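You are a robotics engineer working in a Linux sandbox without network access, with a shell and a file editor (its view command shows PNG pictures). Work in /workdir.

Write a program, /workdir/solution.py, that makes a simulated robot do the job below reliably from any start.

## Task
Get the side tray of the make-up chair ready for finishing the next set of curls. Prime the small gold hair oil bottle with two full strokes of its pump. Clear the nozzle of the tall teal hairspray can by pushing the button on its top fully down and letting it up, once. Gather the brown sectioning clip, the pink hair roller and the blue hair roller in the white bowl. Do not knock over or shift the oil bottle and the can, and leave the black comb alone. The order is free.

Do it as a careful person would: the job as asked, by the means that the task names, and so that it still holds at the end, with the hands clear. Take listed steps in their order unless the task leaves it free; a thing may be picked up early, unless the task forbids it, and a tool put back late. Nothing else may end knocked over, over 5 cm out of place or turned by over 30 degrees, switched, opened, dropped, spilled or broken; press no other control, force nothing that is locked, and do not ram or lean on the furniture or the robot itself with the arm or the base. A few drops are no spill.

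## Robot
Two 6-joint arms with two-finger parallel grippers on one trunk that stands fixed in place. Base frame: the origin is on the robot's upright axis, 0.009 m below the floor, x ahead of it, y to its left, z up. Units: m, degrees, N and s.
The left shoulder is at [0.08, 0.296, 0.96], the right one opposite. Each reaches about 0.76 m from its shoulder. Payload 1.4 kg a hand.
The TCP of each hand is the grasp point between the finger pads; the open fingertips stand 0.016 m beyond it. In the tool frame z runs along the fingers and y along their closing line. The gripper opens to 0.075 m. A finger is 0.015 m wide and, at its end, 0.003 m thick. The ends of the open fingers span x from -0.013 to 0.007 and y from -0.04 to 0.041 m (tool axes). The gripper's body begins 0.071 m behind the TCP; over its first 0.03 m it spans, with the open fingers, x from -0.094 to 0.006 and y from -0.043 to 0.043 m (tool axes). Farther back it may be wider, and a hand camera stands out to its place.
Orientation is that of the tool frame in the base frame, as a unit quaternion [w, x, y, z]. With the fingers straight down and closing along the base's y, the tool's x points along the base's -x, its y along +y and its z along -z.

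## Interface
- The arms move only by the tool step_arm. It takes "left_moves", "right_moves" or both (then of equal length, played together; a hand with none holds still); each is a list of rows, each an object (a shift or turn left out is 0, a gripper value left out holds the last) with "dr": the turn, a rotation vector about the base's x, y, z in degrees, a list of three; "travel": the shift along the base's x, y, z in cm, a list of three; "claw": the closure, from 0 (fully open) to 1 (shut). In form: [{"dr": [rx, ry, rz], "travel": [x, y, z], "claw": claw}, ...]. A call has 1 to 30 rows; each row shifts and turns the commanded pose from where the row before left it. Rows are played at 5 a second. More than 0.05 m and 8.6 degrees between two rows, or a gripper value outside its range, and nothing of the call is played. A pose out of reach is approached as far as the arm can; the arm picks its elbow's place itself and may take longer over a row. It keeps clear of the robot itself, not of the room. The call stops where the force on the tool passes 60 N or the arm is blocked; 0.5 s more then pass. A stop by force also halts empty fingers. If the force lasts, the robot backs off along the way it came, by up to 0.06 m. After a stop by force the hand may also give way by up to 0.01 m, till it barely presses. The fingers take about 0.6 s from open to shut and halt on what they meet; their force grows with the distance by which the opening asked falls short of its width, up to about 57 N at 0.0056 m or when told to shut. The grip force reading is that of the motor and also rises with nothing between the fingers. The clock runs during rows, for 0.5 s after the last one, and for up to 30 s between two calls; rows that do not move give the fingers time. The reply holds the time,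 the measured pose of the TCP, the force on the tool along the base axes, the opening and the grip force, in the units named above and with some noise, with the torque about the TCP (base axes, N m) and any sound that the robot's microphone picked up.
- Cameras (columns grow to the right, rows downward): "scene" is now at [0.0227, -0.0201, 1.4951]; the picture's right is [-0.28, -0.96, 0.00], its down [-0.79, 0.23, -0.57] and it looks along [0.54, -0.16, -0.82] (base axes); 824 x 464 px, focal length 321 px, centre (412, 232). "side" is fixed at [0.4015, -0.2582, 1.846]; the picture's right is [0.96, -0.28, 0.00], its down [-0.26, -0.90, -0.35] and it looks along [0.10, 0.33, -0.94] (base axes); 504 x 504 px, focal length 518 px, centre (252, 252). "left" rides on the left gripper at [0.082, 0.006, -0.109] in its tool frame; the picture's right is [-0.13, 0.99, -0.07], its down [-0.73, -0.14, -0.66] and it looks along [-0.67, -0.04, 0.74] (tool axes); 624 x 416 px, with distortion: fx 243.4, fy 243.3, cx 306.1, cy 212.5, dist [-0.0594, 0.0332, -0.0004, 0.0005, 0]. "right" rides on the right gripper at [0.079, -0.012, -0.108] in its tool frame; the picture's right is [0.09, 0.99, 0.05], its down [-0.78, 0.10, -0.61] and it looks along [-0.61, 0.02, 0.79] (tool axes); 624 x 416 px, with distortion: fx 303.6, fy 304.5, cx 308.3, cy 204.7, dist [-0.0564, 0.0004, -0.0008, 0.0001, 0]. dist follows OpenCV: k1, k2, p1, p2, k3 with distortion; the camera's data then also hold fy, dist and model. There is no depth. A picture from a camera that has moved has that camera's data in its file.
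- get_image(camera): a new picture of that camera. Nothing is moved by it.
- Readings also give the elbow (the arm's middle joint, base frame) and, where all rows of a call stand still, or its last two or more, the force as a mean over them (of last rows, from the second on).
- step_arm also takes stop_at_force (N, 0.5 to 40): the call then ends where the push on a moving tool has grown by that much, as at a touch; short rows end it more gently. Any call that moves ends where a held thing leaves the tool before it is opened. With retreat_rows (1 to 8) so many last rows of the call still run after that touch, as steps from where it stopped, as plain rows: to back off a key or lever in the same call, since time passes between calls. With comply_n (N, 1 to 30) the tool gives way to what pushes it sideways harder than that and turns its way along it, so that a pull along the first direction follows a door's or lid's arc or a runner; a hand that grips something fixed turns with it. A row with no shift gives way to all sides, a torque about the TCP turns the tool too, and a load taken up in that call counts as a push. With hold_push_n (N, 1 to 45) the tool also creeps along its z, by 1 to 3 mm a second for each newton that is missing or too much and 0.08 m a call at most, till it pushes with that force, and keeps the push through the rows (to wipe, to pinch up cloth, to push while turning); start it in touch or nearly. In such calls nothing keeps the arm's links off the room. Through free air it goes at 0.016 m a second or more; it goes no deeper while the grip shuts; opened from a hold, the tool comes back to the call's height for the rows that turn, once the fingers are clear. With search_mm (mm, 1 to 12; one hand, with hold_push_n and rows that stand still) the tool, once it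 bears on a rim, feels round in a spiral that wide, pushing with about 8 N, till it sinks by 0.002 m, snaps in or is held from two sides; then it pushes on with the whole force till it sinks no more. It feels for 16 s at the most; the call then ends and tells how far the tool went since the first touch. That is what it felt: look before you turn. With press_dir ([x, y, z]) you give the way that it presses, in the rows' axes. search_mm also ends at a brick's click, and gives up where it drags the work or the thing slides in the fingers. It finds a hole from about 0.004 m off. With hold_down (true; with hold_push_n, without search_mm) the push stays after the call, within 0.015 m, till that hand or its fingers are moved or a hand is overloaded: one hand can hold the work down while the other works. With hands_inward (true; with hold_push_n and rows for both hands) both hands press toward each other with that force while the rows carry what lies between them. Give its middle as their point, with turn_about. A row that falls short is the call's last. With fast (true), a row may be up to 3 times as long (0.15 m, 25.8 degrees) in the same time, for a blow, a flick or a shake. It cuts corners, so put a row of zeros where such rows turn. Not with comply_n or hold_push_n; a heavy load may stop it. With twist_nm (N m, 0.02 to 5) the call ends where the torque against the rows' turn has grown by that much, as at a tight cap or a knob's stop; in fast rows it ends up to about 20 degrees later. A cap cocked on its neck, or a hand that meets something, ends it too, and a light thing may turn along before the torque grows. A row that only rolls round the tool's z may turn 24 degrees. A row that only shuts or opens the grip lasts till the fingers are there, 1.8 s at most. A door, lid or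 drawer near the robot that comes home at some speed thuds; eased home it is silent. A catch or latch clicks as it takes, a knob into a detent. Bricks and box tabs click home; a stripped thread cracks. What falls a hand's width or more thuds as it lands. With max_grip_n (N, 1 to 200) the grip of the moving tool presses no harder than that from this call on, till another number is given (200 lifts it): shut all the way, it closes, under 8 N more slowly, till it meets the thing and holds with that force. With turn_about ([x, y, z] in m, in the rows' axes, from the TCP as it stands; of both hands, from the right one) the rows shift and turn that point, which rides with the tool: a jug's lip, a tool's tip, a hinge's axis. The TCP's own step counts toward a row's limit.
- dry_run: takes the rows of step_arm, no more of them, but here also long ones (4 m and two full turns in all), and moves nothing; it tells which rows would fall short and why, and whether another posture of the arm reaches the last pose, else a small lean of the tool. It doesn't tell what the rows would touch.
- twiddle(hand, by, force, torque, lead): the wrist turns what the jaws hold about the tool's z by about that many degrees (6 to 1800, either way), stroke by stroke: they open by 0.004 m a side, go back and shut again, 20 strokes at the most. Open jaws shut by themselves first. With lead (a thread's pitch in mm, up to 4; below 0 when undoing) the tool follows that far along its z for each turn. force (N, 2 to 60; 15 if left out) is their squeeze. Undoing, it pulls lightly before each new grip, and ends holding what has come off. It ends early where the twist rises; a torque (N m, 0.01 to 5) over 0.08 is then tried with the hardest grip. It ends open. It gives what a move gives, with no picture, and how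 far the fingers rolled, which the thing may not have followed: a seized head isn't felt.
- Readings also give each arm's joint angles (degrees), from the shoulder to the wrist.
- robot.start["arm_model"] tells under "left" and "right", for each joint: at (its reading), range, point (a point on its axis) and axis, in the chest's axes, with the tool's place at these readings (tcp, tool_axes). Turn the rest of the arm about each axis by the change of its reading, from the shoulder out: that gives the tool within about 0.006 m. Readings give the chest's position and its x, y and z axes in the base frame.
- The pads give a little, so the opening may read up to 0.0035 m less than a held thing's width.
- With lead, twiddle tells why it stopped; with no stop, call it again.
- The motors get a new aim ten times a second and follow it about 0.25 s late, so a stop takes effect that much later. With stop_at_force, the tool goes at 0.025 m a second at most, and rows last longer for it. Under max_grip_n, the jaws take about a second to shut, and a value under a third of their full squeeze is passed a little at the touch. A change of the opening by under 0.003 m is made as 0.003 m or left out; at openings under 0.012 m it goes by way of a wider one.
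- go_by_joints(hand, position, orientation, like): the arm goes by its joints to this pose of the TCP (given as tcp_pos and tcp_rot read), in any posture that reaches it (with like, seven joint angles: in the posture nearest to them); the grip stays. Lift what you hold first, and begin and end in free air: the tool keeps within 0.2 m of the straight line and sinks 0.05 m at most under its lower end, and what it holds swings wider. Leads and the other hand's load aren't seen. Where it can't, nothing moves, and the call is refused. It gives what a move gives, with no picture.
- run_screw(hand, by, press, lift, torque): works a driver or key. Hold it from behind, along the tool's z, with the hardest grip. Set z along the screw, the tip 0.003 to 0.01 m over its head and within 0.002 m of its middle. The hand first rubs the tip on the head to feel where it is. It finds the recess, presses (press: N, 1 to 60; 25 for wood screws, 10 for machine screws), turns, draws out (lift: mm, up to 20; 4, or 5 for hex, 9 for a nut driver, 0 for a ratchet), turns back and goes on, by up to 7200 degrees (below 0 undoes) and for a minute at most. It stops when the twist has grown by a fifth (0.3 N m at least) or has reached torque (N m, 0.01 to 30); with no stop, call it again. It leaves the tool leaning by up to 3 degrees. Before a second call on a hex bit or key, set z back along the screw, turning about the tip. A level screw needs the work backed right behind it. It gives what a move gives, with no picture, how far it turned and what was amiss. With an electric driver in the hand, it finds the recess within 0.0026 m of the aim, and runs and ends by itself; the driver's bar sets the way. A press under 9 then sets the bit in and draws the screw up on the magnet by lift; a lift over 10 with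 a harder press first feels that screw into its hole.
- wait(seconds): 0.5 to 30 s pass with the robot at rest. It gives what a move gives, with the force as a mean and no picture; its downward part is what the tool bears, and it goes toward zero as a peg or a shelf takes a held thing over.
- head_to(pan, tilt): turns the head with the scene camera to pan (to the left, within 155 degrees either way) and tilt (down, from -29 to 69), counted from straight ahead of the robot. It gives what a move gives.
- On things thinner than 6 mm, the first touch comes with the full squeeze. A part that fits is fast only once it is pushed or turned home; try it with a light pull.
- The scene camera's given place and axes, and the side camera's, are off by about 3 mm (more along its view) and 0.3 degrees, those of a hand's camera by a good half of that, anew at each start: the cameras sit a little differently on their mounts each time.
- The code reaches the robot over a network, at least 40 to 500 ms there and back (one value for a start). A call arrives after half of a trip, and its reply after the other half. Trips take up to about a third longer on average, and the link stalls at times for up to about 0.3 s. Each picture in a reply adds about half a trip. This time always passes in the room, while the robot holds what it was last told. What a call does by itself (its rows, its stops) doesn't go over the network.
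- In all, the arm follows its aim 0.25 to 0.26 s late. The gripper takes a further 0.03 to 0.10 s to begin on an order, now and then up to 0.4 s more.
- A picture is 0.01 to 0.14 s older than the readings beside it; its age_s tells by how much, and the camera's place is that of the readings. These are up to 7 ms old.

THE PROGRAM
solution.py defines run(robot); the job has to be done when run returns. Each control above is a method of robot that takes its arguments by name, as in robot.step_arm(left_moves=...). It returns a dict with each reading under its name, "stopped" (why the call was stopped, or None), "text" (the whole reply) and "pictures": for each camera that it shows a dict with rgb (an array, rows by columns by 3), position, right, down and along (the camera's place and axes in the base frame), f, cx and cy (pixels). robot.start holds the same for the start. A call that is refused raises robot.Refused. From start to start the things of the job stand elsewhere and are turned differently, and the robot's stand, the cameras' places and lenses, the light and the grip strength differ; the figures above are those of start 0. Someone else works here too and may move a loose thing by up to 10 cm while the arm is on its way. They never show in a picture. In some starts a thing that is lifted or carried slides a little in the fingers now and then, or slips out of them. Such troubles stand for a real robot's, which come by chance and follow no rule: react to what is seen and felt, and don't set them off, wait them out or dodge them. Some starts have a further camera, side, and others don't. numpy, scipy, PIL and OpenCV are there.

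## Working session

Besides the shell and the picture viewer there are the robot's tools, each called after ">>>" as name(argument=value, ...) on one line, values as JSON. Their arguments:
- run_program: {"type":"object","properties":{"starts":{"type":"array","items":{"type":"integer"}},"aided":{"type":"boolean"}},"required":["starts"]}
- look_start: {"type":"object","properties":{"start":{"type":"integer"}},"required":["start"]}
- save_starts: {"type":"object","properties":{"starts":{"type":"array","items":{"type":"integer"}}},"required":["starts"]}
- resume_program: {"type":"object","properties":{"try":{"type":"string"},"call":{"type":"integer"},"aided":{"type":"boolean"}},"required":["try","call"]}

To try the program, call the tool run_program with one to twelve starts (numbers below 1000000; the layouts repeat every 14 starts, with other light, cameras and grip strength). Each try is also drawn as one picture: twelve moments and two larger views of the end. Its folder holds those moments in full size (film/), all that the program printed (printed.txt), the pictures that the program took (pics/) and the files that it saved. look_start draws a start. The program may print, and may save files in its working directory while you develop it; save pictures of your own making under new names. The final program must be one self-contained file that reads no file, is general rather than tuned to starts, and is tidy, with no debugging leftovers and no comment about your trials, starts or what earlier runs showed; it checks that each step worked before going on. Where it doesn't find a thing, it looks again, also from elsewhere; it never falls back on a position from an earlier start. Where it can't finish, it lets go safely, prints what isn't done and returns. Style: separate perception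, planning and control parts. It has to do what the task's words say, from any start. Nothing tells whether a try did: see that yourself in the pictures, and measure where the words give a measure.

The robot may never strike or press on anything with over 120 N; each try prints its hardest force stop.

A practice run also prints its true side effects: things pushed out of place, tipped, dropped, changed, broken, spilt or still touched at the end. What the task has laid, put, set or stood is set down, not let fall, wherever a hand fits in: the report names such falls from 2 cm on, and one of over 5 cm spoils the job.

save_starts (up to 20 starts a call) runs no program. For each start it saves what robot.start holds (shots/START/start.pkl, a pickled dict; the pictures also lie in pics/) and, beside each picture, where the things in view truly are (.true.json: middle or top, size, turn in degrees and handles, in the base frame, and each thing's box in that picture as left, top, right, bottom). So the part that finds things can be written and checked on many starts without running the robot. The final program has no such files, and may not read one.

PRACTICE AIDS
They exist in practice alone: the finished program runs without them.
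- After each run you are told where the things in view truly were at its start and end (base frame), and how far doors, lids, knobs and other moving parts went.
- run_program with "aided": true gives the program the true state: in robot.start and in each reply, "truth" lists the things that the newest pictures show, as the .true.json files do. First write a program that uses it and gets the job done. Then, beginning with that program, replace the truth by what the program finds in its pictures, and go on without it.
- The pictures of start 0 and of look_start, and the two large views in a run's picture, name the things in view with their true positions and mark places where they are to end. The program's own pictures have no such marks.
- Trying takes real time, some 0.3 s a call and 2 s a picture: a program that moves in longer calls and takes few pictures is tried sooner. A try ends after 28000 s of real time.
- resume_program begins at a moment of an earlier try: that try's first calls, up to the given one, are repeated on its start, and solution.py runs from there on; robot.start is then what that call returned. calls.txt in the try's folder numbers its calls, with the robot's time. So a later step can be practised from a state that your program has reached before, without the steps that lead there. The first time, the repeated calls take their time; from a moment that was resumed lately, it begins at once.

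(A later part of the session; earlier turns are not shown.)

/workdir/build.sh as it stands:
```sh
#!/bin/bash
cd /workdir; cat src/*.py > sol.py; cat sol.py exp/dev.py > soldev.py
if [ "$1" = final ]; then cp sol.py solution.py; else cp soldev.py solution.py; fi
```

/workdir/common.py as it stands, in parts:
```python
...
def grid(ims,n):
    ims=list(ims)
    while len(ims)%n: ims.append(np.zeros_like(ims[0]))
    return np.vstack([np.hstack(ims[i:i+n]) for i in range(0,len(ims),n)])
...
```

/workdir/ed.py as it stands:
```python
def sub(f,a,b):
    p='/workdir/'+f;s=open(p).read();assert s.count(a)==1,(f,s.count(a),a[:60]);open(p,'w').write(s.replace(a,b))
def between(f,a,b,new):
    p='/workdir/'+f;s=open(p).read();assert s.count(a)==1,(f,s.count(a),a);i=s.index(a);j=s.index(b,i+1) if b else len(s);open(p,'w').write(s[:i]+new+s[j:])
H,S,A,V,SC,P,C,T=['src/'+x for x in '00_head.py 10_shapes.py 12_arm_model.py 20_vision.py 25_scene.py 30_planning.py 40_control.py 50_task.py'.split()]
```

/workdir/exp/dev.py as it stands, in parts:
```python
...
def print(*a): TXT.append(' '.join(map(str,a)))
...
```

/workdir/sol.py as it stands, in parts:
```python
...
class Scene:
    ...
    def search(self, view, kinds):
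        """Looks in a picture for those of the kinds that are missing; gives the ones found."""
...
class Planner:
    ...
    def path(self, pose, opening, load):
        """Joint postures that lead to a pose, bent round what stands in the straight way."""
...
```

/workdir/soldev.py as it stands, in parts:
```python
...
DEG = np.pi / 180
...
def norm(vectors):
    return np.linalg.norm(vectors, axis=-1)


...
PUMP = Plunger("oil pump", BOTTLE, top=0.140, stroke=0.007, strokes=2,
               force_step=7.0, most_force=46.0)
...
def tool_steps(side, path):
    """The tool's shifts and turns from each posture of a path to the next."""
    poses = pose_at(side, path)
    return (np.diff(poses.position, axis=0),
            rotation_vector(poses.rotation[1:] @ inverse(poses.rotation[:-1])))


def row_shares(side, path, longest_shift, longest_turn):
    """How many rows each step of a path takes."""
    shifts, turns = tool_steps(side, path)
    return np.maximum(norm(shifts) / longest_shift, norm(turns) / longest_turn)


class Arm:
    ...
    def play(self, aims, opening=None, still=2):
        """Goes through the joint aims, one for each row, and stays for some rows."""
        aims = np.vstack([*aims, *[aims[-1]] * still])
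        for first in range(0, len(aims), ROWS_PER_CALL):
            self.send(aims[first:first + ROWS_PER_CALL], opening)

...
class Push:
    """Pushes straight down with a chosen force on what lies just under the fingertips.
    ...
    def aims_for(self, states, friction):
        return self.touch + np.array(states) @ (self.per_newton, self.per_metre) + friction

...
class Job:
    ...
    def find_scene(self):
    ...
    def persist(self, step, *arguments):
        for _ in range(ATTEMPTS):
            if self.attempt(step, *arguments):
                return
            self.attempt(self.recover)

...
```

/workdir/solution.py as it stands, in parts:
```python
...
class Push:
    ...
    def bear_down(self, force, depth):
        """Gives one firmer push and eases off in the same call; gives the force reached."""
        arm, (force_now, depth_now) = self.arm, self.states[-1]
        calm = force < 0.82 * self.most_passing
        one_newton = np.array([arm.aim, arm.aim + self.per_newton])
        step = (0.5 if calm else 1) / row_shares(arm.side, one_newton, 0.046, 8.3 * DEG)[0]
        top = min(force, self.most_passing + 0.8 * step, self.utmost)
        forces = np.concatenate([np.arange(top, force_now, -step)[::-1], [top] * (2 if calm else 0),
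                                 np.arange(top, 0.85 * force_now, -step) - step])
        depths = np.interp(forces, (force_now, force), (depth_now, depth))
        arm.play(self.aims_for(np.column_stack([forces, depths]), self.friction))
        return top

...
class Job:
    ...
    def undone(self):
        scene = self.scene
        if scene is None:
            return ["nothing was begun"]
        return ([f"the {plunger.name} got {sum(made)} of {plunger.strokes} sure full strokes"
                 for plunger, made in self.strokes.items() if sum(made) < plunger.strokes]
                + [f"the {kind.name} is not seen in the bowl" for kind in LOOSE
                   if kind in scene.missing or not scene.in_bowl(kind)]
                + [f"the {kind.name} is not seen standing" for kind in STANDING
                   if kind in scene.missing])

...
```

View /workdir/v/a.png

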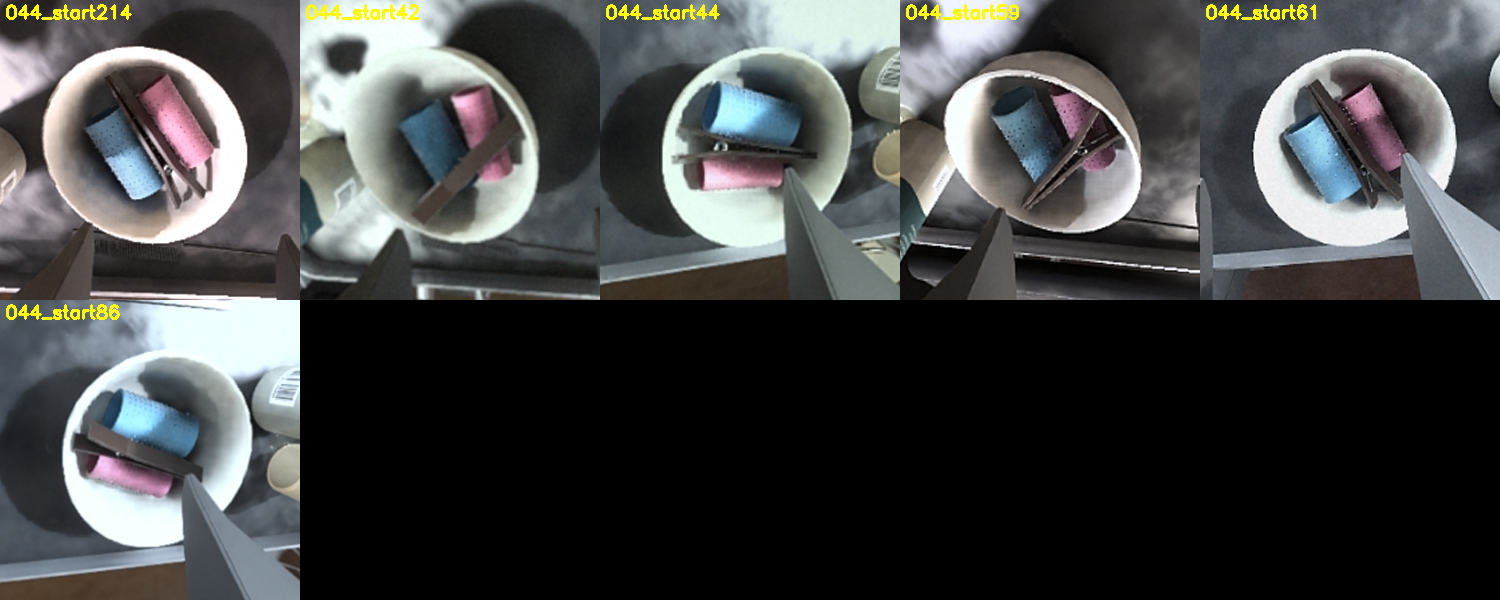

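```bash
cd /workdir && python - <<'E'
import glob,re,collections,numpy as np
D=collections.defaultdict(list)
for f in sorted(glob.glob('runs/0[234]*/dev.txt')):
    s=int(re.search(r'start(\d+)',f)[1])
    if int(f[5:8])<28: continue
    for l in open(f):
        m=re.search(r'push ([\d.]+)/\d+,\d+ F \[.*?, .*?, (.*?)\].*\[\(([-\d.]+), \[.*, ([\d.]+)\]\)',l)
        if m and float(m[1])>0: D[s,'button' if float(m[4])>.97 else 'pump'].append((float(m[1]),float(m[2]),float(m[3])*1000))
for name,full in(('pump',7),('button',3)):
  out=[]
  for (s,n),v in sorted(D.items()):
    if n!=name: continue
    v=np.array(v);m=(v[:,2]>.25)&(v[:,2]<full-.1)
    if m.sum()>=2 and np.ptp(v[m,0])>3:
        k,b=np.polyfit(v[m,2],v[m,0],1);out.append((b+k*full,f'{s}(L{s%14}) pre {b:.1f} k {k:.1f} full {b+k*full:.1f}'))
    elif (v[:,2]>=full-.1).any(): x=v[v[:,2]>=full-.1,0].min();out.append((x,f'{s}<{x:.0f}'))
    else: out.append((99,f'{s} {v[v[:,0].argmax()]}'))
  print(name,'; '.join(o for _,o in sorted(out)))
E
```

```text
pump 53<6; 55<7; 57<7; 70<8; 86<12; 28<12; 32<13; 37<13; 68<14; 59(L3) pre 5.6 k 1.4 full 15.3; 72(L2) pre 4.7 k 1.6 full 16.1; 31(L3) pre 5.9 k 1.5 full 16.2; 39(L11) pre 5.1 k 1.7 full 17.1; 35(L7) pre 5.8 k 1.7 full 17.6; 214(L4) pre 8.8 k 1.8 full 21.2; 43(L1) pre 7.6 k 2.1 full 22.1; 60(L4) pre 8.9 k 1.9 full 22.4; 29(L1) pre 8.4 k 2.4 full 25.3; 50(L8) pre 9.8 k 2.3 full 26.1; 44(L2) pre 10.2 k 2.4 full 27.0; 52(L10) pre 9.5 k 2.6 full 28.0; 36(L8) pre 10.5 k 2.9 full 30.7; 40(L12) pre 14.1 k 3.1 full 35.5; 41(L13) pre 10.7 k 3.6 full 35.7; 42(L0) pre 13.1 k 3.3 full 35.9; 51(L9) pre 11.2 k 3.7 full 36.7; 38(L10) pre 12.7 k 3.5 full 37.2; 61(L5) pre 13.6 k 3.5 full 37.9; 34(L6) pre 12.6 k 3.8 full 39.1; 33(L5) pre 12.7 k 3.8 full 39.3; 212 [17.8  18.35  1.5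 ]
button 44<3; 28<4; 214<4; 29<4; 31<4; 32<4; 33<4; 35<4; 37<4; 40<4; 41<4; 51<4; 55<4; 70<4; 59<4; 61<4; 68<4; 86<4; 38<7; 50<7; 52<7; 60<7; 42<8; 39<8; 57<8; 72<10; 34<11; 53(L11) pre 6.9 k 2.1 full 13.0; 36(L8) pre 9.8 k 3.2 full 19.4; 43(L1) pre 9.8 k 3.7 full 20.8; 212 [12.6  14.13  0.8 ]
```

```bash
cd /workdir && cat > exp/peak.py <<'E'
EXTRA=[1.0,1.25,1.5,1.75,2.0]
def bear_down(self,force,depth):
    arm,(force_now,depth_now)=self.arm,self.states[-1]
    one=np.array([arm.aim,arm.aim+self.per_newton])
    step=1/row_shares(arm.side,one,0.046,8.3*DEG)[0]
    e=EXTRA.pop(0);top=min(self.most_passing+e*step,self.utmost)
    forces=np.concatenate([np.arange(top,force_now,-step)[::-1],np.arange(top,0.85*force_now,-step)-step])
    depths=np.interp(forces,(force_now,top),(depth_now,depth))
    aims=self.aims_for(np.column_stack([forces,depths]),self.friction)
    sh,tw=tool_steps(arm.side,aims)
    print(f'extra {e} passing {self.most_passing:.1f} step {step:.2f} top {top:.1f} utmost {self.utmost:.0f} peak row {forces.argmax()+1} max {norm(sh).max():.4f} {norm(tw).max()/DEG:.2f}')
    try: arm.play(aims)
    except Trouble as t: print(str(t)[:120]);EXTRA.clear();raise
    return top
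Push.bear_down=bear_down
def do(self):
    self.find_scene()
    class Many(list):
        def __len__(s): return 0 if EXTRA else 2
    self.strokes[PUMP]=Many()
    self.persist(self.work,PUMP)
Job.do=do
Job.undone=lambda s:[]
E
cat soldev.py exp/peak.py > solution.py
```

```text
(no output)
```

>>> run_program(starts=[212], aided=true)

```text
start 212: the program ran to its end; ended at 117 s after 65 calls; force stops 0; side effects: spilled 4 ml or g; picture: runs/045_start212/film.png
truly, at the start (base frame, m): oil pump middle [0.707, -0.054, 0.899], slid to -0.0 (shut 0.0, open 0.007); teal hairspray button middle [0.73, 0.006, 1.006], slid to -0.0 (shut 0.0, open 0.003); sectioning clip middle [0.568, 0.211, 0.776], turned 137.0 degrees; tint bowl middle [0.608, 0.069, 0.8], turned 96.0 degrees; small hair roller middle [0.504, 0.117, 0.783], turned 96.0 degrees; medium hair roller middle [0.45, 0.177, 0.787], turned 96.0 degrees; brown clip jaw middle [0.575, 0.22, 0.776], turned to -0.0 degrees (shut 0.0, open 32.0); tail comb middle [0.664, 0.179, 0.771], turned 136.0 degrees; hair oil bottle middle [0.706, -0.056, 0.828], turned 126.0 degrees; firm hold hairspray can middle [0.73, 0.006, 0.883], turned 68.0 degrees
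truly, at the end (base frame, m): oil pump middle [0.709, -0.052, 0.899], slid to -0.0 (shut 0.0, open 0.007); teal hairspray button middle [0.73, 0.006, 1.006], slid to -0.0 (shut 0.0, open 0.003); sectioning clip middle [0.568, 0.211, 0.776], turned 137.0 degrees; tint bowl middle [0.608, 0.069, 0.8], turned 96.0 degrees; small hair roller middle [0.504, 0.117, 0.783], turned 96.0 degrees; medium hair roller middle [0.45, 0.177, 0.787], turned 96.0 degrees; firm hold hairspray can middle [0.73, 0.006, 0.883], turned 68.0 degrees; hair oil bottle middle [0.707, -0.054, 0.828], turned 128.0 degrees; tail comb middle [0.664, 0.179, 0.771], turned 136.0 degrees; brown clip jaw middle [0.575, 0.22, 0.776], turned to -0.0 degrees (shut 0.0, open 32.0)
truly, parts that move: oil pump slides from 0 (shut) to 7 (open) mm: -0 at the start, -0 to 1.4 on the way, -0 at the end; teal hairspray button slides from 0 (shut) to 3 (open) mm: -0 at the start, -0 to -0 on the way, -0 at the end; brown clip jaw turns from 0 (shut) to 32 (open) degrees: -0 at the start, -0 to -0 on the way, -0 at the end
extra 1.0 passing 32.4 step 4.50 top 36.9 utmost 75 peak row 5 max 0.0468 7.20
extra 1.25 passing 32.4 step 4.49 top 38.0 utmost 73 peak row 5 max 0.0466 7.19
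extra 1.5 passing 32.5 step 4.49 top 39.2 utmost 74 peak row 5 max 0.0467 7.19
stopped in row 7 (right hand): the arm was blocked (hand on something outside); the commanded pose is now the measured o
work: stopped in row 7 (right hand): the arm was blocked (hand on something outside); the commanded pose is now the measured one
The tray is ready.
```

```bash
cd /workdir && python - <<'E'
from ed import *
sub(C,'self.most_passing + 0.8 * step','self.most_passing + 1.15 * step')
sub(T,'''        return ([f"the {plunger.name} got {sum(made)} of {plunger.strokes} sure full strokes"
''','''        return ([f"the {plunger.name} got {len(made)} of {plunger.strokes} strokes, "
                 f"{sum(made)} of them surely full"
''')
E
./build.sh final && awk 'length>100' solution.py && python -c "import solution" && md5sum solution.py
```

```text
a9d92c90588ff2dac819498a494ef446  solution.py
```

>>> run_program(starts=[217,218,219,220,221,222,223], aided=false)

```text
start 217: the program ran to its end; ended at 345 s after 148 calls; force stops 0; side effects: none; picture: runs/046_start217/film.png
truly, at the start (base frame, m): oil pump middle [0.515, -0.094, 0.897], slid to -0.0 (shut 0.0, open 0.007); teal hairspray button middle [0.539, -0.035, 1.004], slid to -0.0 (shut 0.0, open 0.003); sectioning clip middle [0.364, 0.156, 0.773], turned -93.0 degrees; tint bowl middle [0.419, 0.032, 0.797], turned 94.0 degrees; small hair roller middle [0.317, 0.083, 0.78], turned 94.0 degrees; medium hair roller middle [0.265, 0.145, 0.784], turned 94.0 degrees; brown clip jaw middle [0.353, 0.156, 0.773], turned to -0.0 degrees (shut 0.0, open 32.0); hair oil bottle middle [0.513, -0.095, 0.826], turned 124.0 degrees; tail comb middle [0.478, 0.14, 0.769], turned 134.0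 degrees; firm hold hairspray can middle [0.539, -0.035, 0.88], turned 66.0 degrees; make-up chair middle [0.671, 0.255, 0.615], turned 48.0 degrees
truly, at the end (base frame, m): oil pump middle [0.514, -0.094, 0.897], slid to -0.0 (shut 0.0, open 0.007); teal hairspray button middle [0.539, -0.035, 1.004], slid to -0.0 (shut 0.0, open 0.003); sectioning clip middle [0.431, 0.03, 0.796], turned -105.0 degrees; tint bowl middle [0.427, 0.031, 0.797], turned 93.0 degrees; small hair roller middle [0.406, 0.038, 0.785], turned 72.0 degrees; medium hair roller middle [0.448, 0.026, 0.788], turned 78.0 degrees; brown clip jaw middle [0.419, 0.032, 0.798], turned to -0.0 degrees (shut 0.0, open 32.0); tail comb middle [0.478, 0.14, 0.769], turned 134.0 degrees; firm hold hairspray can middle [0.539, -0.035, 0.88], turned 66.0 degrees
truly, parts that move: oil pump slides from 0 (shut) to 7 (open) mm: -0 at the start, -0 to 6.8 on the way, -0 at the end; teal hairspray button slides from 0 (shut) to 3 (open) mm: -0 at the start, -0 to 3 on the way, -0 at the end; brown clip jaw turns from 0 (shut) to 32 (open) degrees: -0 at the start, -0 to -0 on the way, -0 at the end
gather: the blue hair roller has moved
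The tray is ready.

start 218: the program ran to its end; ended at 265 s after 129 calls; force stops 0; side effects: none; picture: runs/046_start218/film.png
truly, at the start (base frame, m): oil pump middle [0.577, -0.354, 0.904], slid to -0.0 (shut 0.0, open 0.007); teal hairspray button middle [0.611, -0.299, 1.01], slid to -0.0 (shut 0.0, open 0.003); sectioning clip middle [0.478, -0.097, 0.78], turned -26.0 degrees; tint bowl middle [0.504, -0.213, 0.804], turned 84.0 degrees; small hair roller middle [0.413, -0.145, 0.787], turned 84.0 degrees; medium hair roller middle [0.372, -0.076, 0.791], turned 84.0 degrees; brown clip jaw middle [0.474, -0.107, 0.78], turned to -0.0 degrees (shut 0.0, open 32.0); hair oil bottle middle [0.575, -0.355, 0.832], turned 114.0 degrees
truly, at the end (base frame, m): oil pump middle [0.575, -0.352, 0.904], slid to -0.0 (shut 0.0, open 0.007); teal hairspray button middle [0.611, -0.299, 1.01], slid to -0.0 (shut 0.0, open 0.003); sectioning clip middle [0.502, -0.22, 0.811], turned 1.0 degrees; tint bowl middle [0.504, -0.213, 0.804], turned 85.0 degrees; small hair roller middle [0.515, -0.231, 0.791], turned 31.0 degrees; medium hair roller middle [0.494, -0.194, 0.795], turned 29.0 degrees; brown clip jaw middle [0.503, -0.231, 0.812], turned to -0.0 degrees (shut 0.0, open 32.0); hair oil bottle middle [0.573, -0.353, 0.832], turned 114.0 degrees
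truly, parts that move: oil pump slides from 0 (shut) to 7 (open) mm: -0 at the start, -0 to 7 on the way, -0 at the end; teal hairspray button slides from 0 (shut) to 3 (open) mm: -0 at the start, -0 to 3 on the way, -0 at the end; brown clip jaw turns from 0 (shut) to 32 (open) degrees: -0 at the start, -0 to -0 on the way, -0 at the end
gather: the blue hair roller is not where it was
The tray is ready.

start 219: the program ran to its end; ended at 265 s after 123 calls; force stops 0; side effects: none; picture: runs/046_start219/film.png
truly, at the start (base frame, m): oil pump middle [0.476, -0.178, 0.901], slid to -0.0 (shut 0.0, open 0.007); teal hairspray button middle [0.536, -0.154, 1.007], slid to -0.0 (shut 0.0, open 0.003); sectioning clip middle [0.583, 0.122, 0.777], turned -126.0 degrees; tint bowl middle [0.502, -0.021, 0.801], turned 47.0 degrees; small hair roller middle [0.47, 0.088, 0.784], turned 47.0 degrees; medium hair roller middle [0.478, 0.168, 0.788], turned 47.0 degrees; hair oil bottle middle [0.474, -0.177, 0.829], turned 77.0 degrees; firm hold hairspray can middle [0.536, -0.154, 0.884], turned 19.0 degrees; brown clip jaw middle [0.573, 0.128, 0.777], turned to -0.0 degrees (shut 0.0, open 32.0); tail comb middle [0.621, 0.009, 0.772], turned 87.0 degrees
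truly, at the end (base frame, m): oil pump middle [0.474, -0.177, 0.901], slid to -0.0 (shut 0.0, open 0.007); teal hairspray button middle [0.536, -0.154, 1.007], slid to -0.0 (shut 0.0, open 0.003); sectioning clip middle [0.517, -0.015, 0.813], turned 156.0 degrees; tint bowl middle [0.509, -0.023, 0.801], turned 46.0 degrees; small hair roller middle [0.497, -0.005, 0.788], turned 34.0 degrees; medium hair roller middle [0.511, -0.038, 0.792], turned 27.0 degrees; hair oil bottle middle [0.471, -0.177, 0.829], turned 77.0 degrees
truly, parts that move: oil pump slides from 0 (shut) to 7 (open) mm: -0 at the start, -0 to 7 on the way, -0 at the end; teal hairspray button slides from 0 (shut) to 3 (open) mm: -0 at the start, -0 to 3 on the way, -0 at the end; brown clip jaw turns from 0 (shut) to 32 (open) degrees: -0 at the start, -0 to -0 on the way, -0 at the end
The tray is ready.

start 220: the program ran to its end; ended at 251 s after 128 calls; force stops 0; side effects: none; picture: runs/046_start220/film.png
truly, at the start (base frame, m): oil pump middle [0.596, -0.218, 0.906], slid to -0.0 (shut 0.0, open 0.007); teal hairspray button middle [0.617, -0.157, 1.013], slid to -0.0 (shut 0.0, open 0.003); sectioning clip middle [0.437, 0.048, 0.783], turned -45.0 degrees; tint bowl middle [0.494, -0.098, 0.806], turned 97.0 degrees; small hair roller middle [0.389, -0.051, 0.79], turned 97.0 degrees; medium hair roller middle [0.334, 0.007, 0.793], turned 97.0 degrees; hair oil bottle middle [0.594, -0.22, 0.835], turned 127.0 degrees; firm hold hairspray can middle [0.617, -0.157, 0.89], turned 69.0 degrees; tail comb middle [0.547, 0.014, 0.778], turned 137.0 degrees; brown clip jaw middle [0.43, 0.04, 0.783], turned to -0.0 degrees (shut 0.0, open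 32.0)
truly, at the end (base frame, m): oil pump middle [0.596, -0.218, 0.906], slid to -0.0 (shut 0.0, open 0.007); teal hairspray button middle [0.617, -0.157, 1.013], slid to -0.0 (shut 0.0, open 0.003); sectioning clip middle [0.494, -0.097, 0.81], turned -106.0 degrees; tint bowl middle [0.485, -0.095, 0.806], turned 97.0 degrees; small hair roller middle [0.506, -0.102, 0.794], turned 72.0 degrees; medium hair roller middle [0.466, -0.088, 0.798], turned 71.0 degrees
truly, parts that move: oil pump slides from 0 (shut) to 7 (open) mm: -0 at the start, -0 to 7 on the way, -0 at the end; teal hairspray button slides from 0 (shut) to 3 (open) mm: -0 at the start, -0 to 3 on the way, -0 at the end; brown clip jaw turns from 0 (shut) to 32 (open) degrees: -0 at the start, -0 to -0 on the way, -0 at the end
The tray is ready.

start 221: the program ran to its end; ended at 278 s after 134 calls; force stops 0; side effects: none; picture: runs/046_start221/film.png
truly, at the start (base frame, m): oil pump middle [0.632, -0.168, 0.898], slid to -0.0 (shut 0.0, open 0.007); teal hairspray button middle [0.658, -0.109, 1.005], slid to -0.0 (shut 0.0, open 0.003); sectioning clip middle [0.479, 0.106, 0.775], turned -95.0 degrees; tint bowl middle [0.54, -0.039, 0.798], turned 92.0 degrees; small hair roller middle [0.44, 0.016, 0.782], turned 92.0 degrees; medium hair roller middle [0.39, 0.079, 0.785], turned 92.0 degrees; brown clip jaw middle [0.467, 0.106, 0.775], turned to -0.0 degrees (shut 0.0, open 32.0); hair oil bottle middle [0.63, -0.169, 0.827], turned 122.0 degrees; firm hold hairspray can middle [0.658, -0.109, 0.882], turned 64.0 degrees; tail comb middle [0.603, 0.067, 0.77], turned 132.0 degrees
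truly, at the end (base frame, m): oil pump middle [0.63, -0.168, 0.898], slid to -0.0 (shut 0.0, open 0.007); teal hairspray button middle [0.658, -0.109, 1.005], slid to -0.0 (shut 0.0, open 0.003); sectioning clip middle [0.546, -0.046, 0.8], turned -134.0 degrees; tint bowl middle [0.539, -0.041, 0.798], turned 92.0 degrees; small hair roller middle [0.556, -0.056, 0.786], turned 49.0 degrees; medium hair roller middle [0.525, -0.025, 0.79], turned 40.0 degrees
truly, parts that move: oil pump slides from 0 (shut) to 7 (open) mm: -0 at the start, -0 to 4.3 on the way, -0 at the end; teal hairspray button slides from 0 (shut) to 3 (open) mm: -0 at the start, -0 to 3 on the way, -0 at the end; brown clip jaw turns from 0 (shut) to 32 (open) degrees: -0 at the start, -0 to -0 on the way, -0 at the end
gather: the blue hair roller has moved
The tray is ready.

start 222: the program ran to its end; ended at 281 s after 128 calls; force stops 0; side effects: none; picture: runs/046_start222/film.png
truly, at the start (base frame, m): oil pump middle [0.601, 0.079, 0.905], slid to -0.0 (shut 0.0, open 0.007); teal hairspray button middle [0.623, 0.139, 1.012], slid to -0.0 (shut 0.0, open 0.003); sectioning clip middle [0.439, 0.356, 0.782], turned -65.0 degrees; tint bowl middle [0.5, 0.201, 0.806], turned 96.0 degrees; small hair roller middle [0.397, 0.249, 0.789], turned 96.0 degrees; medium hair roller middle [0.342, 0.309, 0.793], turned 96.0 degrees; brown clip jaw middle [0.429, 0.35, 0.782], turned to -0.0 degrees (shut 0.0, open 32.0); tail comb middle [0.556, 0.311, 0.777], turned 136.0 degrees; firm hold hairspray can middle [0.623, 0.139, 0.889], turned 68.0 degrees; hair oil bottle middle [0.599, 0.078, 0.834], turned 126.0 degrees
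truly, at the end (base frame, m): oil pump middle [0.6, 0.08, 0.905], slid to -0.0 (shut 0.0, open 0.007); teal hairspray button middle [0.623, 0.139, 1.012], slid to -0.0 (shut 0.0, open 0.003); sectioning clip middle [0.494, 0.204, 0.804], turned 76.0 degrees; tint bowl middle [0.497, 0.203, 0.806], turned 94.0 degrees; small hair roller middle [0.519, 0.197, 0.793], turned 75.0 degrees; medium hair roller middle [0.476, 0.209, 0.797], turned 77.0 degrees; brown clip jaw middle [0.505, 0.202, 0.806], turned to -0.0 degrees (shut 0.0, open 32.0)
truly, parts that move: oil pump slides from 0 (shut) to 7 (open) mm: -0 at the start, -0 to 7 on the way, -0 at the end; teal hairspray button slides from 0 (shut) to 3 (open) mm: -0 at the start, -0 to 3 on the way, -0 at the end; brown clip jaw turns from 0 (shut) to 32 (open) degrees: -0 at the start, -0 to -0 on the way, -0 at the end
The tray is ready.

start 223: the program ran to its end; ended at 277 s after 129 calls; force stops 0; side effects: none; picture: runs/046_start223/film.png
truly, at the start (base frame, m): oil pump middle [0.48, -0.19, 0.905], slid to -0.0 (shut 0.0, open 0.007); teal hairspray button middle [0.514, -0.136, 1.012], slid to -0.0 (shut 0.0, open 0.003); sectioning clip middle [0.393, 0.086, 0.782], turned -72.0 degrees; tint bowl middle [0.408, -0.049, 0.806], turned 84.0 degrees; small hair roller middle [0.317, 0.02, 0.789], turned 84.0 degrees; medium hair roller middle [0.276, 0.089, 0.793], turned 84.0 degrees; hair oil bottle middle [0.478, -0.191, 0.834], turned 114.0 degrees; firm hold hairspray can middle [0.514, -0.136, 0.889], turned 56.0 degrees; brown clip jaw middle [0.383, 0.081, 0.782], turned to -0.0 degrees (shut 0.0, open 32.0); tail comb middle [0.486, 0.047, 0.777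], turned 124.0 degrees
truly, at the end (base frame, m): oil pump middle [0.475, -0.189, 0.905], slid to -0.0 (shut 0.0, open 0.007); teal hairspray button middle [0.514, -0.136, 1.012], slid to -0.0 (shut 0.0, open 0.003); sectioning clip middle [0.417, -0.054, 0.805], turned -120.0 degrees; tint bowl middle [0.409, -0.05, 0.806], turned 81.0 degrees; small hair roller middle [0.429, -0.061, 0.793], turned 64.0 degrees; medium hair roller middle [0.391, -0.038, 0.797], turned 56.0 degrees; hair oil bottle middle [0.473, -0.19, 0.834], turned 114.0 degrees; firm hold hairspray can middle [0.514, -0.136, 0.889], turned 56.0 degrees
truly, parts that move: oil pump slides from 0 (shut) to 7 (open) mm: -0 at the start, -0 to 7 on the way, -0 at the end; teal hairspray button slides from 0 (shut) to 3 (open) mm: -0 at the start, -0 to 3 on the way, -0 at the end; brown clip jaw turns from 0 (shut) to 32 (open) degrees: -0 at the start, -0 to -0 on the way, -0 at the end
The tray is ready.
```

```bash
cd /workdir && cat > endv.py <<'E'
import sys,os
from common import *
ims=[]
for p in sys.argv[1:]:
  for d in sorted(glob.glob('runs/'+p)):
    f=sorted(glob.glob(d+'/pics/*t.png'))[-1]
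    a=cv2.resize(cv2.imread(f)[:300,60:560],(350,210),interpolation=cv2.INTER_AREA)
    b=cv2.resize(cv2.imread(sorted(glob.glob(d+'/film/*'))[-1]),(373,210),interpolation=cv2.INTER_AREA)[:,80:300]
    cv2.putText(a,os.path.basename(d),(4,16),0,.5,(0,255,255),2);ims.append(np.hstack([a,b]))
cv2.imwrite('v/a.png',grid(ims,3))
E
cat > seq.py <<'E'
import sys,os
from common import *
ims=[]
for spec in sys.argv[1:]:
    run,a,n=spec.split(':')
    fs=[f for f in sorted(glob.glob(f'runs/{run}/pics/*.png')) if int(os.path.basename(f)[:3])>=int(a)][:int(n)]
    for f in fs:
        im=cv2.resize(cv2.imread(f),(270,180),interpolation=cv2.INTER_AREA);cv2.putText(im,run[9:]+' '+f.split('/')[-1][:-4],(4,16),0,.5,(0,255,255),1);ims.append(im)
cv2.imwrite('v/b.png',grid(ims,6))
E
ls runs/046_start217/film; python endv.py '046*'; for s in 217 218 221; do ls runs/046_start$s/pics/*.png | xargs -n1 basename | sed 's/.png//' | tr '\n' ' '; echo; done; python seq.py 046_start217:70:12 046_start218:55:12 046_start221:60:12
```

```text
00_0s.png
01_28s.png
02_48s.png
03_75s.png
04_94s.png
05_115s.png
06_138s.png
07_170s.png
08_203s.png
09_259s.png
10_310s.png
11_345s.png
000_left 000_right 000_scene 000_side 004_right 007_right 009_right 012_right 017_right 022_right 024_right 027_right 029_right 032_right 034_right 042_right 046_right 051_right 054_right 056_right 059_right 061_right 064_right 072_right 074_right 077_right 079_right 085_right 088_right 090_right 096_right 099_right 101_right 105_right 108_right 110_right 119_right 128_right 132_left 134_left 137_left 145_left 154_left 156_left 159_left 161_left 169_left 178_left 180_left 
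000_left 000_right 000_scene 000_side 005_right 008_right 010_right 013_right 018_right 020_right 023_right 025_right 030_right 035_right 038_right 040_right 043_right 049_right 052_right 054_right 057_right 062_right 064_right 066_right 069_right 071_right 078_right 081_right 083_right 087_right 090_right 092_right 100_right 110_right 112_right 114_right 123_right 132_right 135_right 137_right 140_right 148_right 157_right 159_right 
000_left 000_right 000_scene 000_side 004_right 007_right 009_right 012_right 017_right 019_right 022_right 024_right 027_right 035_right 041_right 043_right 046_right 048_right 051_right 059_right 061_right 064_right 066_right 071_right 073_right 076_right 085_right 088_right 090_right 094_right 097_right 104_right 114_right 116_right 118_right 125_right 137_right 139_right 142_right 145_right 151_right 162_right 164_right 
```

View /workdir/v/a.png

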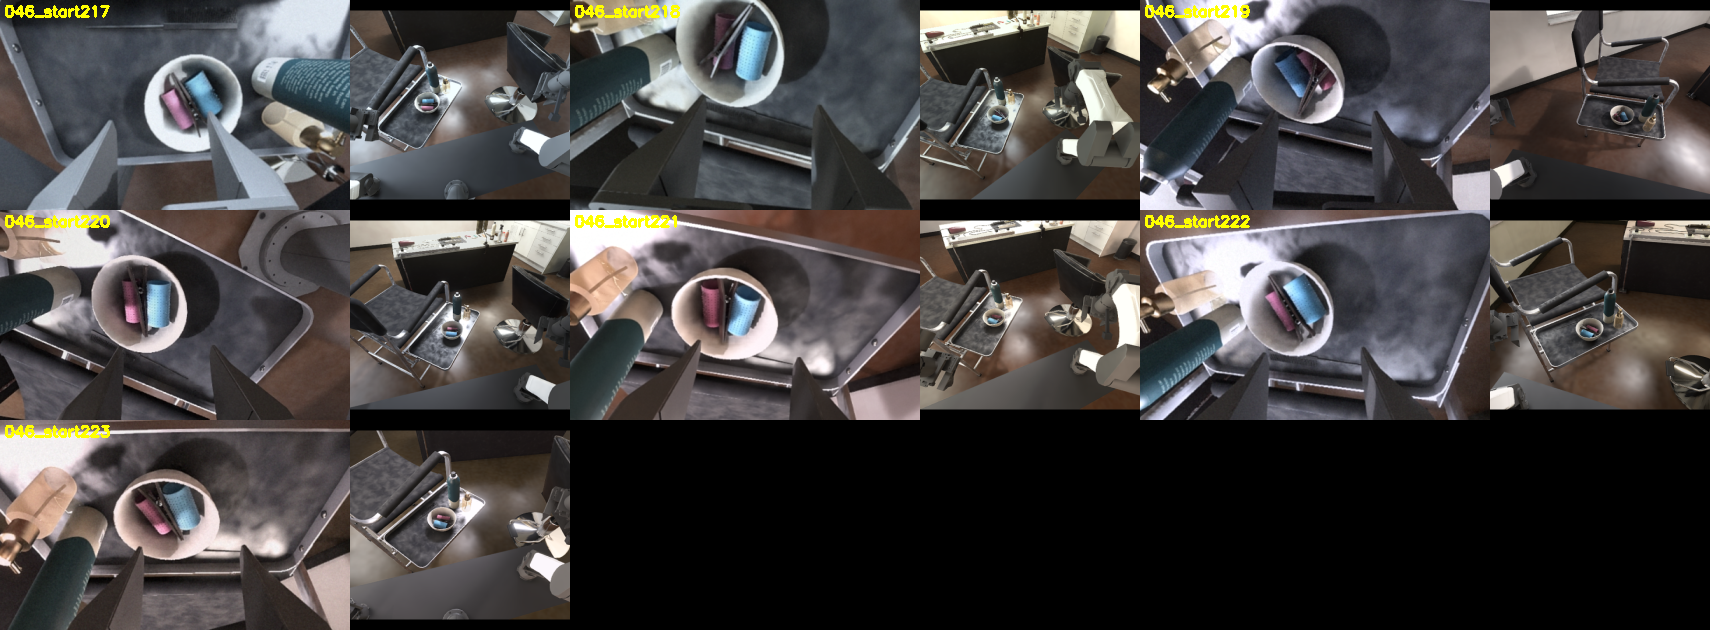

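View /workdir/v/b.png

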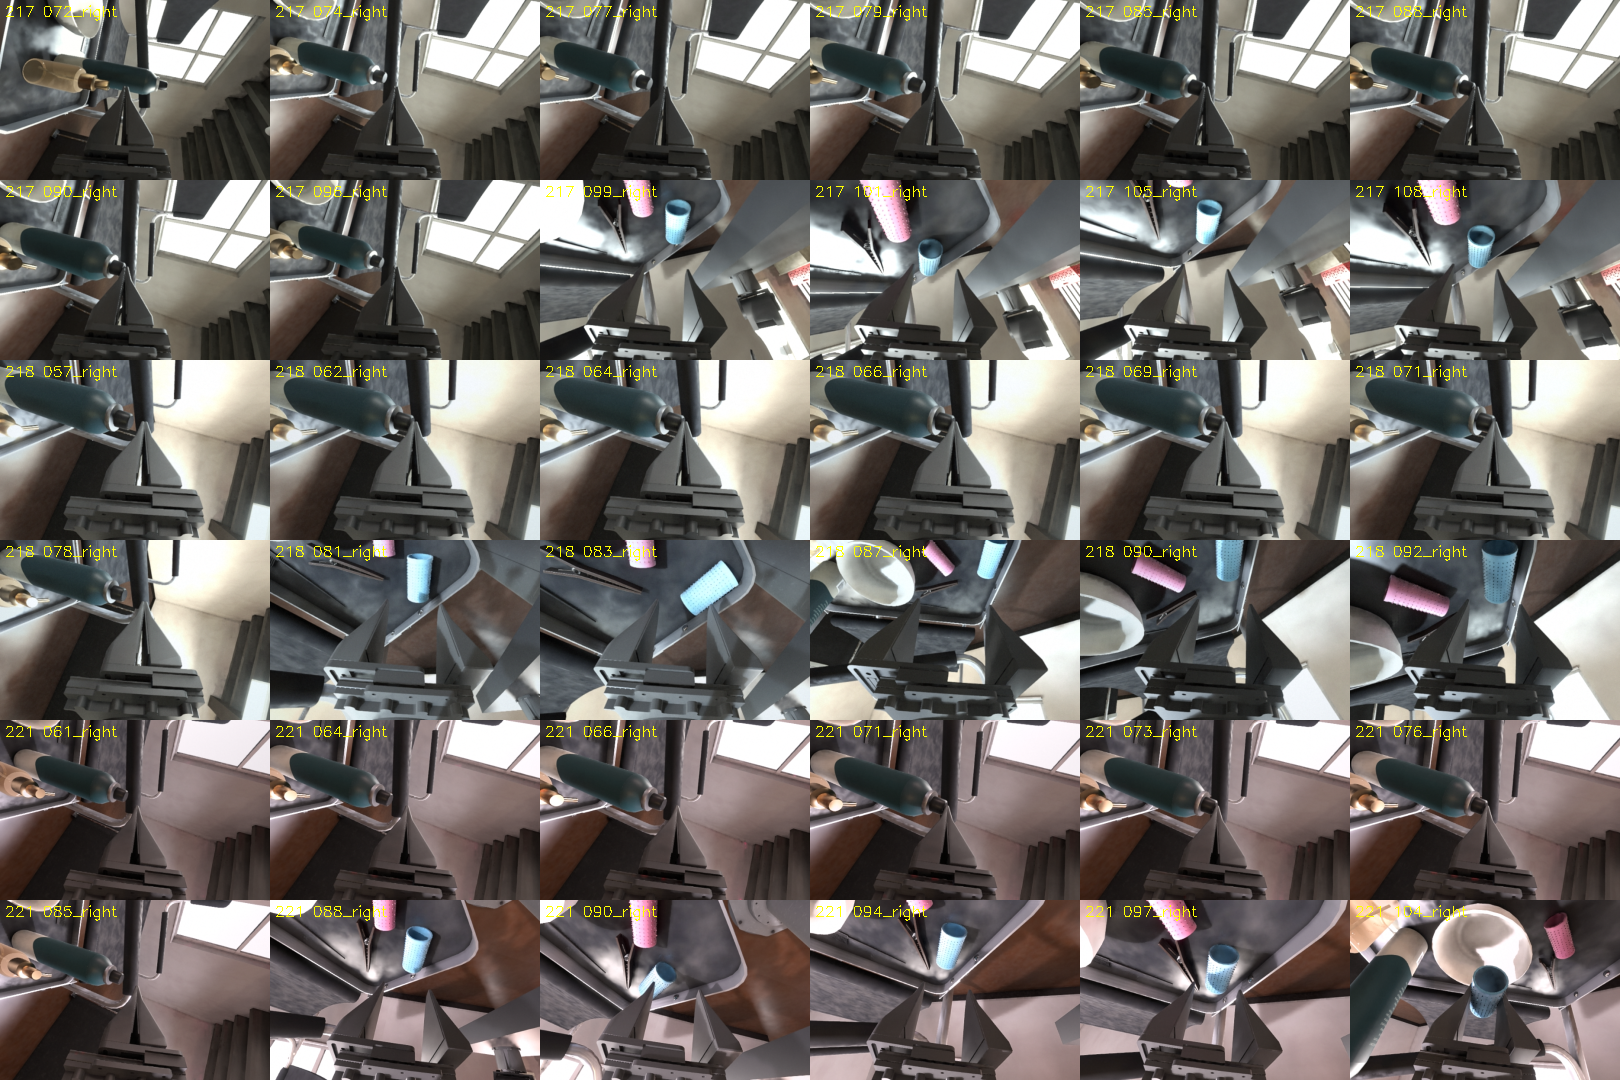

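```bash
cd /workdir && md5sum solution.py sol.py
```

```text
a9d92c90588ff2dac819498a494ef446  solution.py
a9d92c90588ff2dac819498a494ef446  sol.py
```

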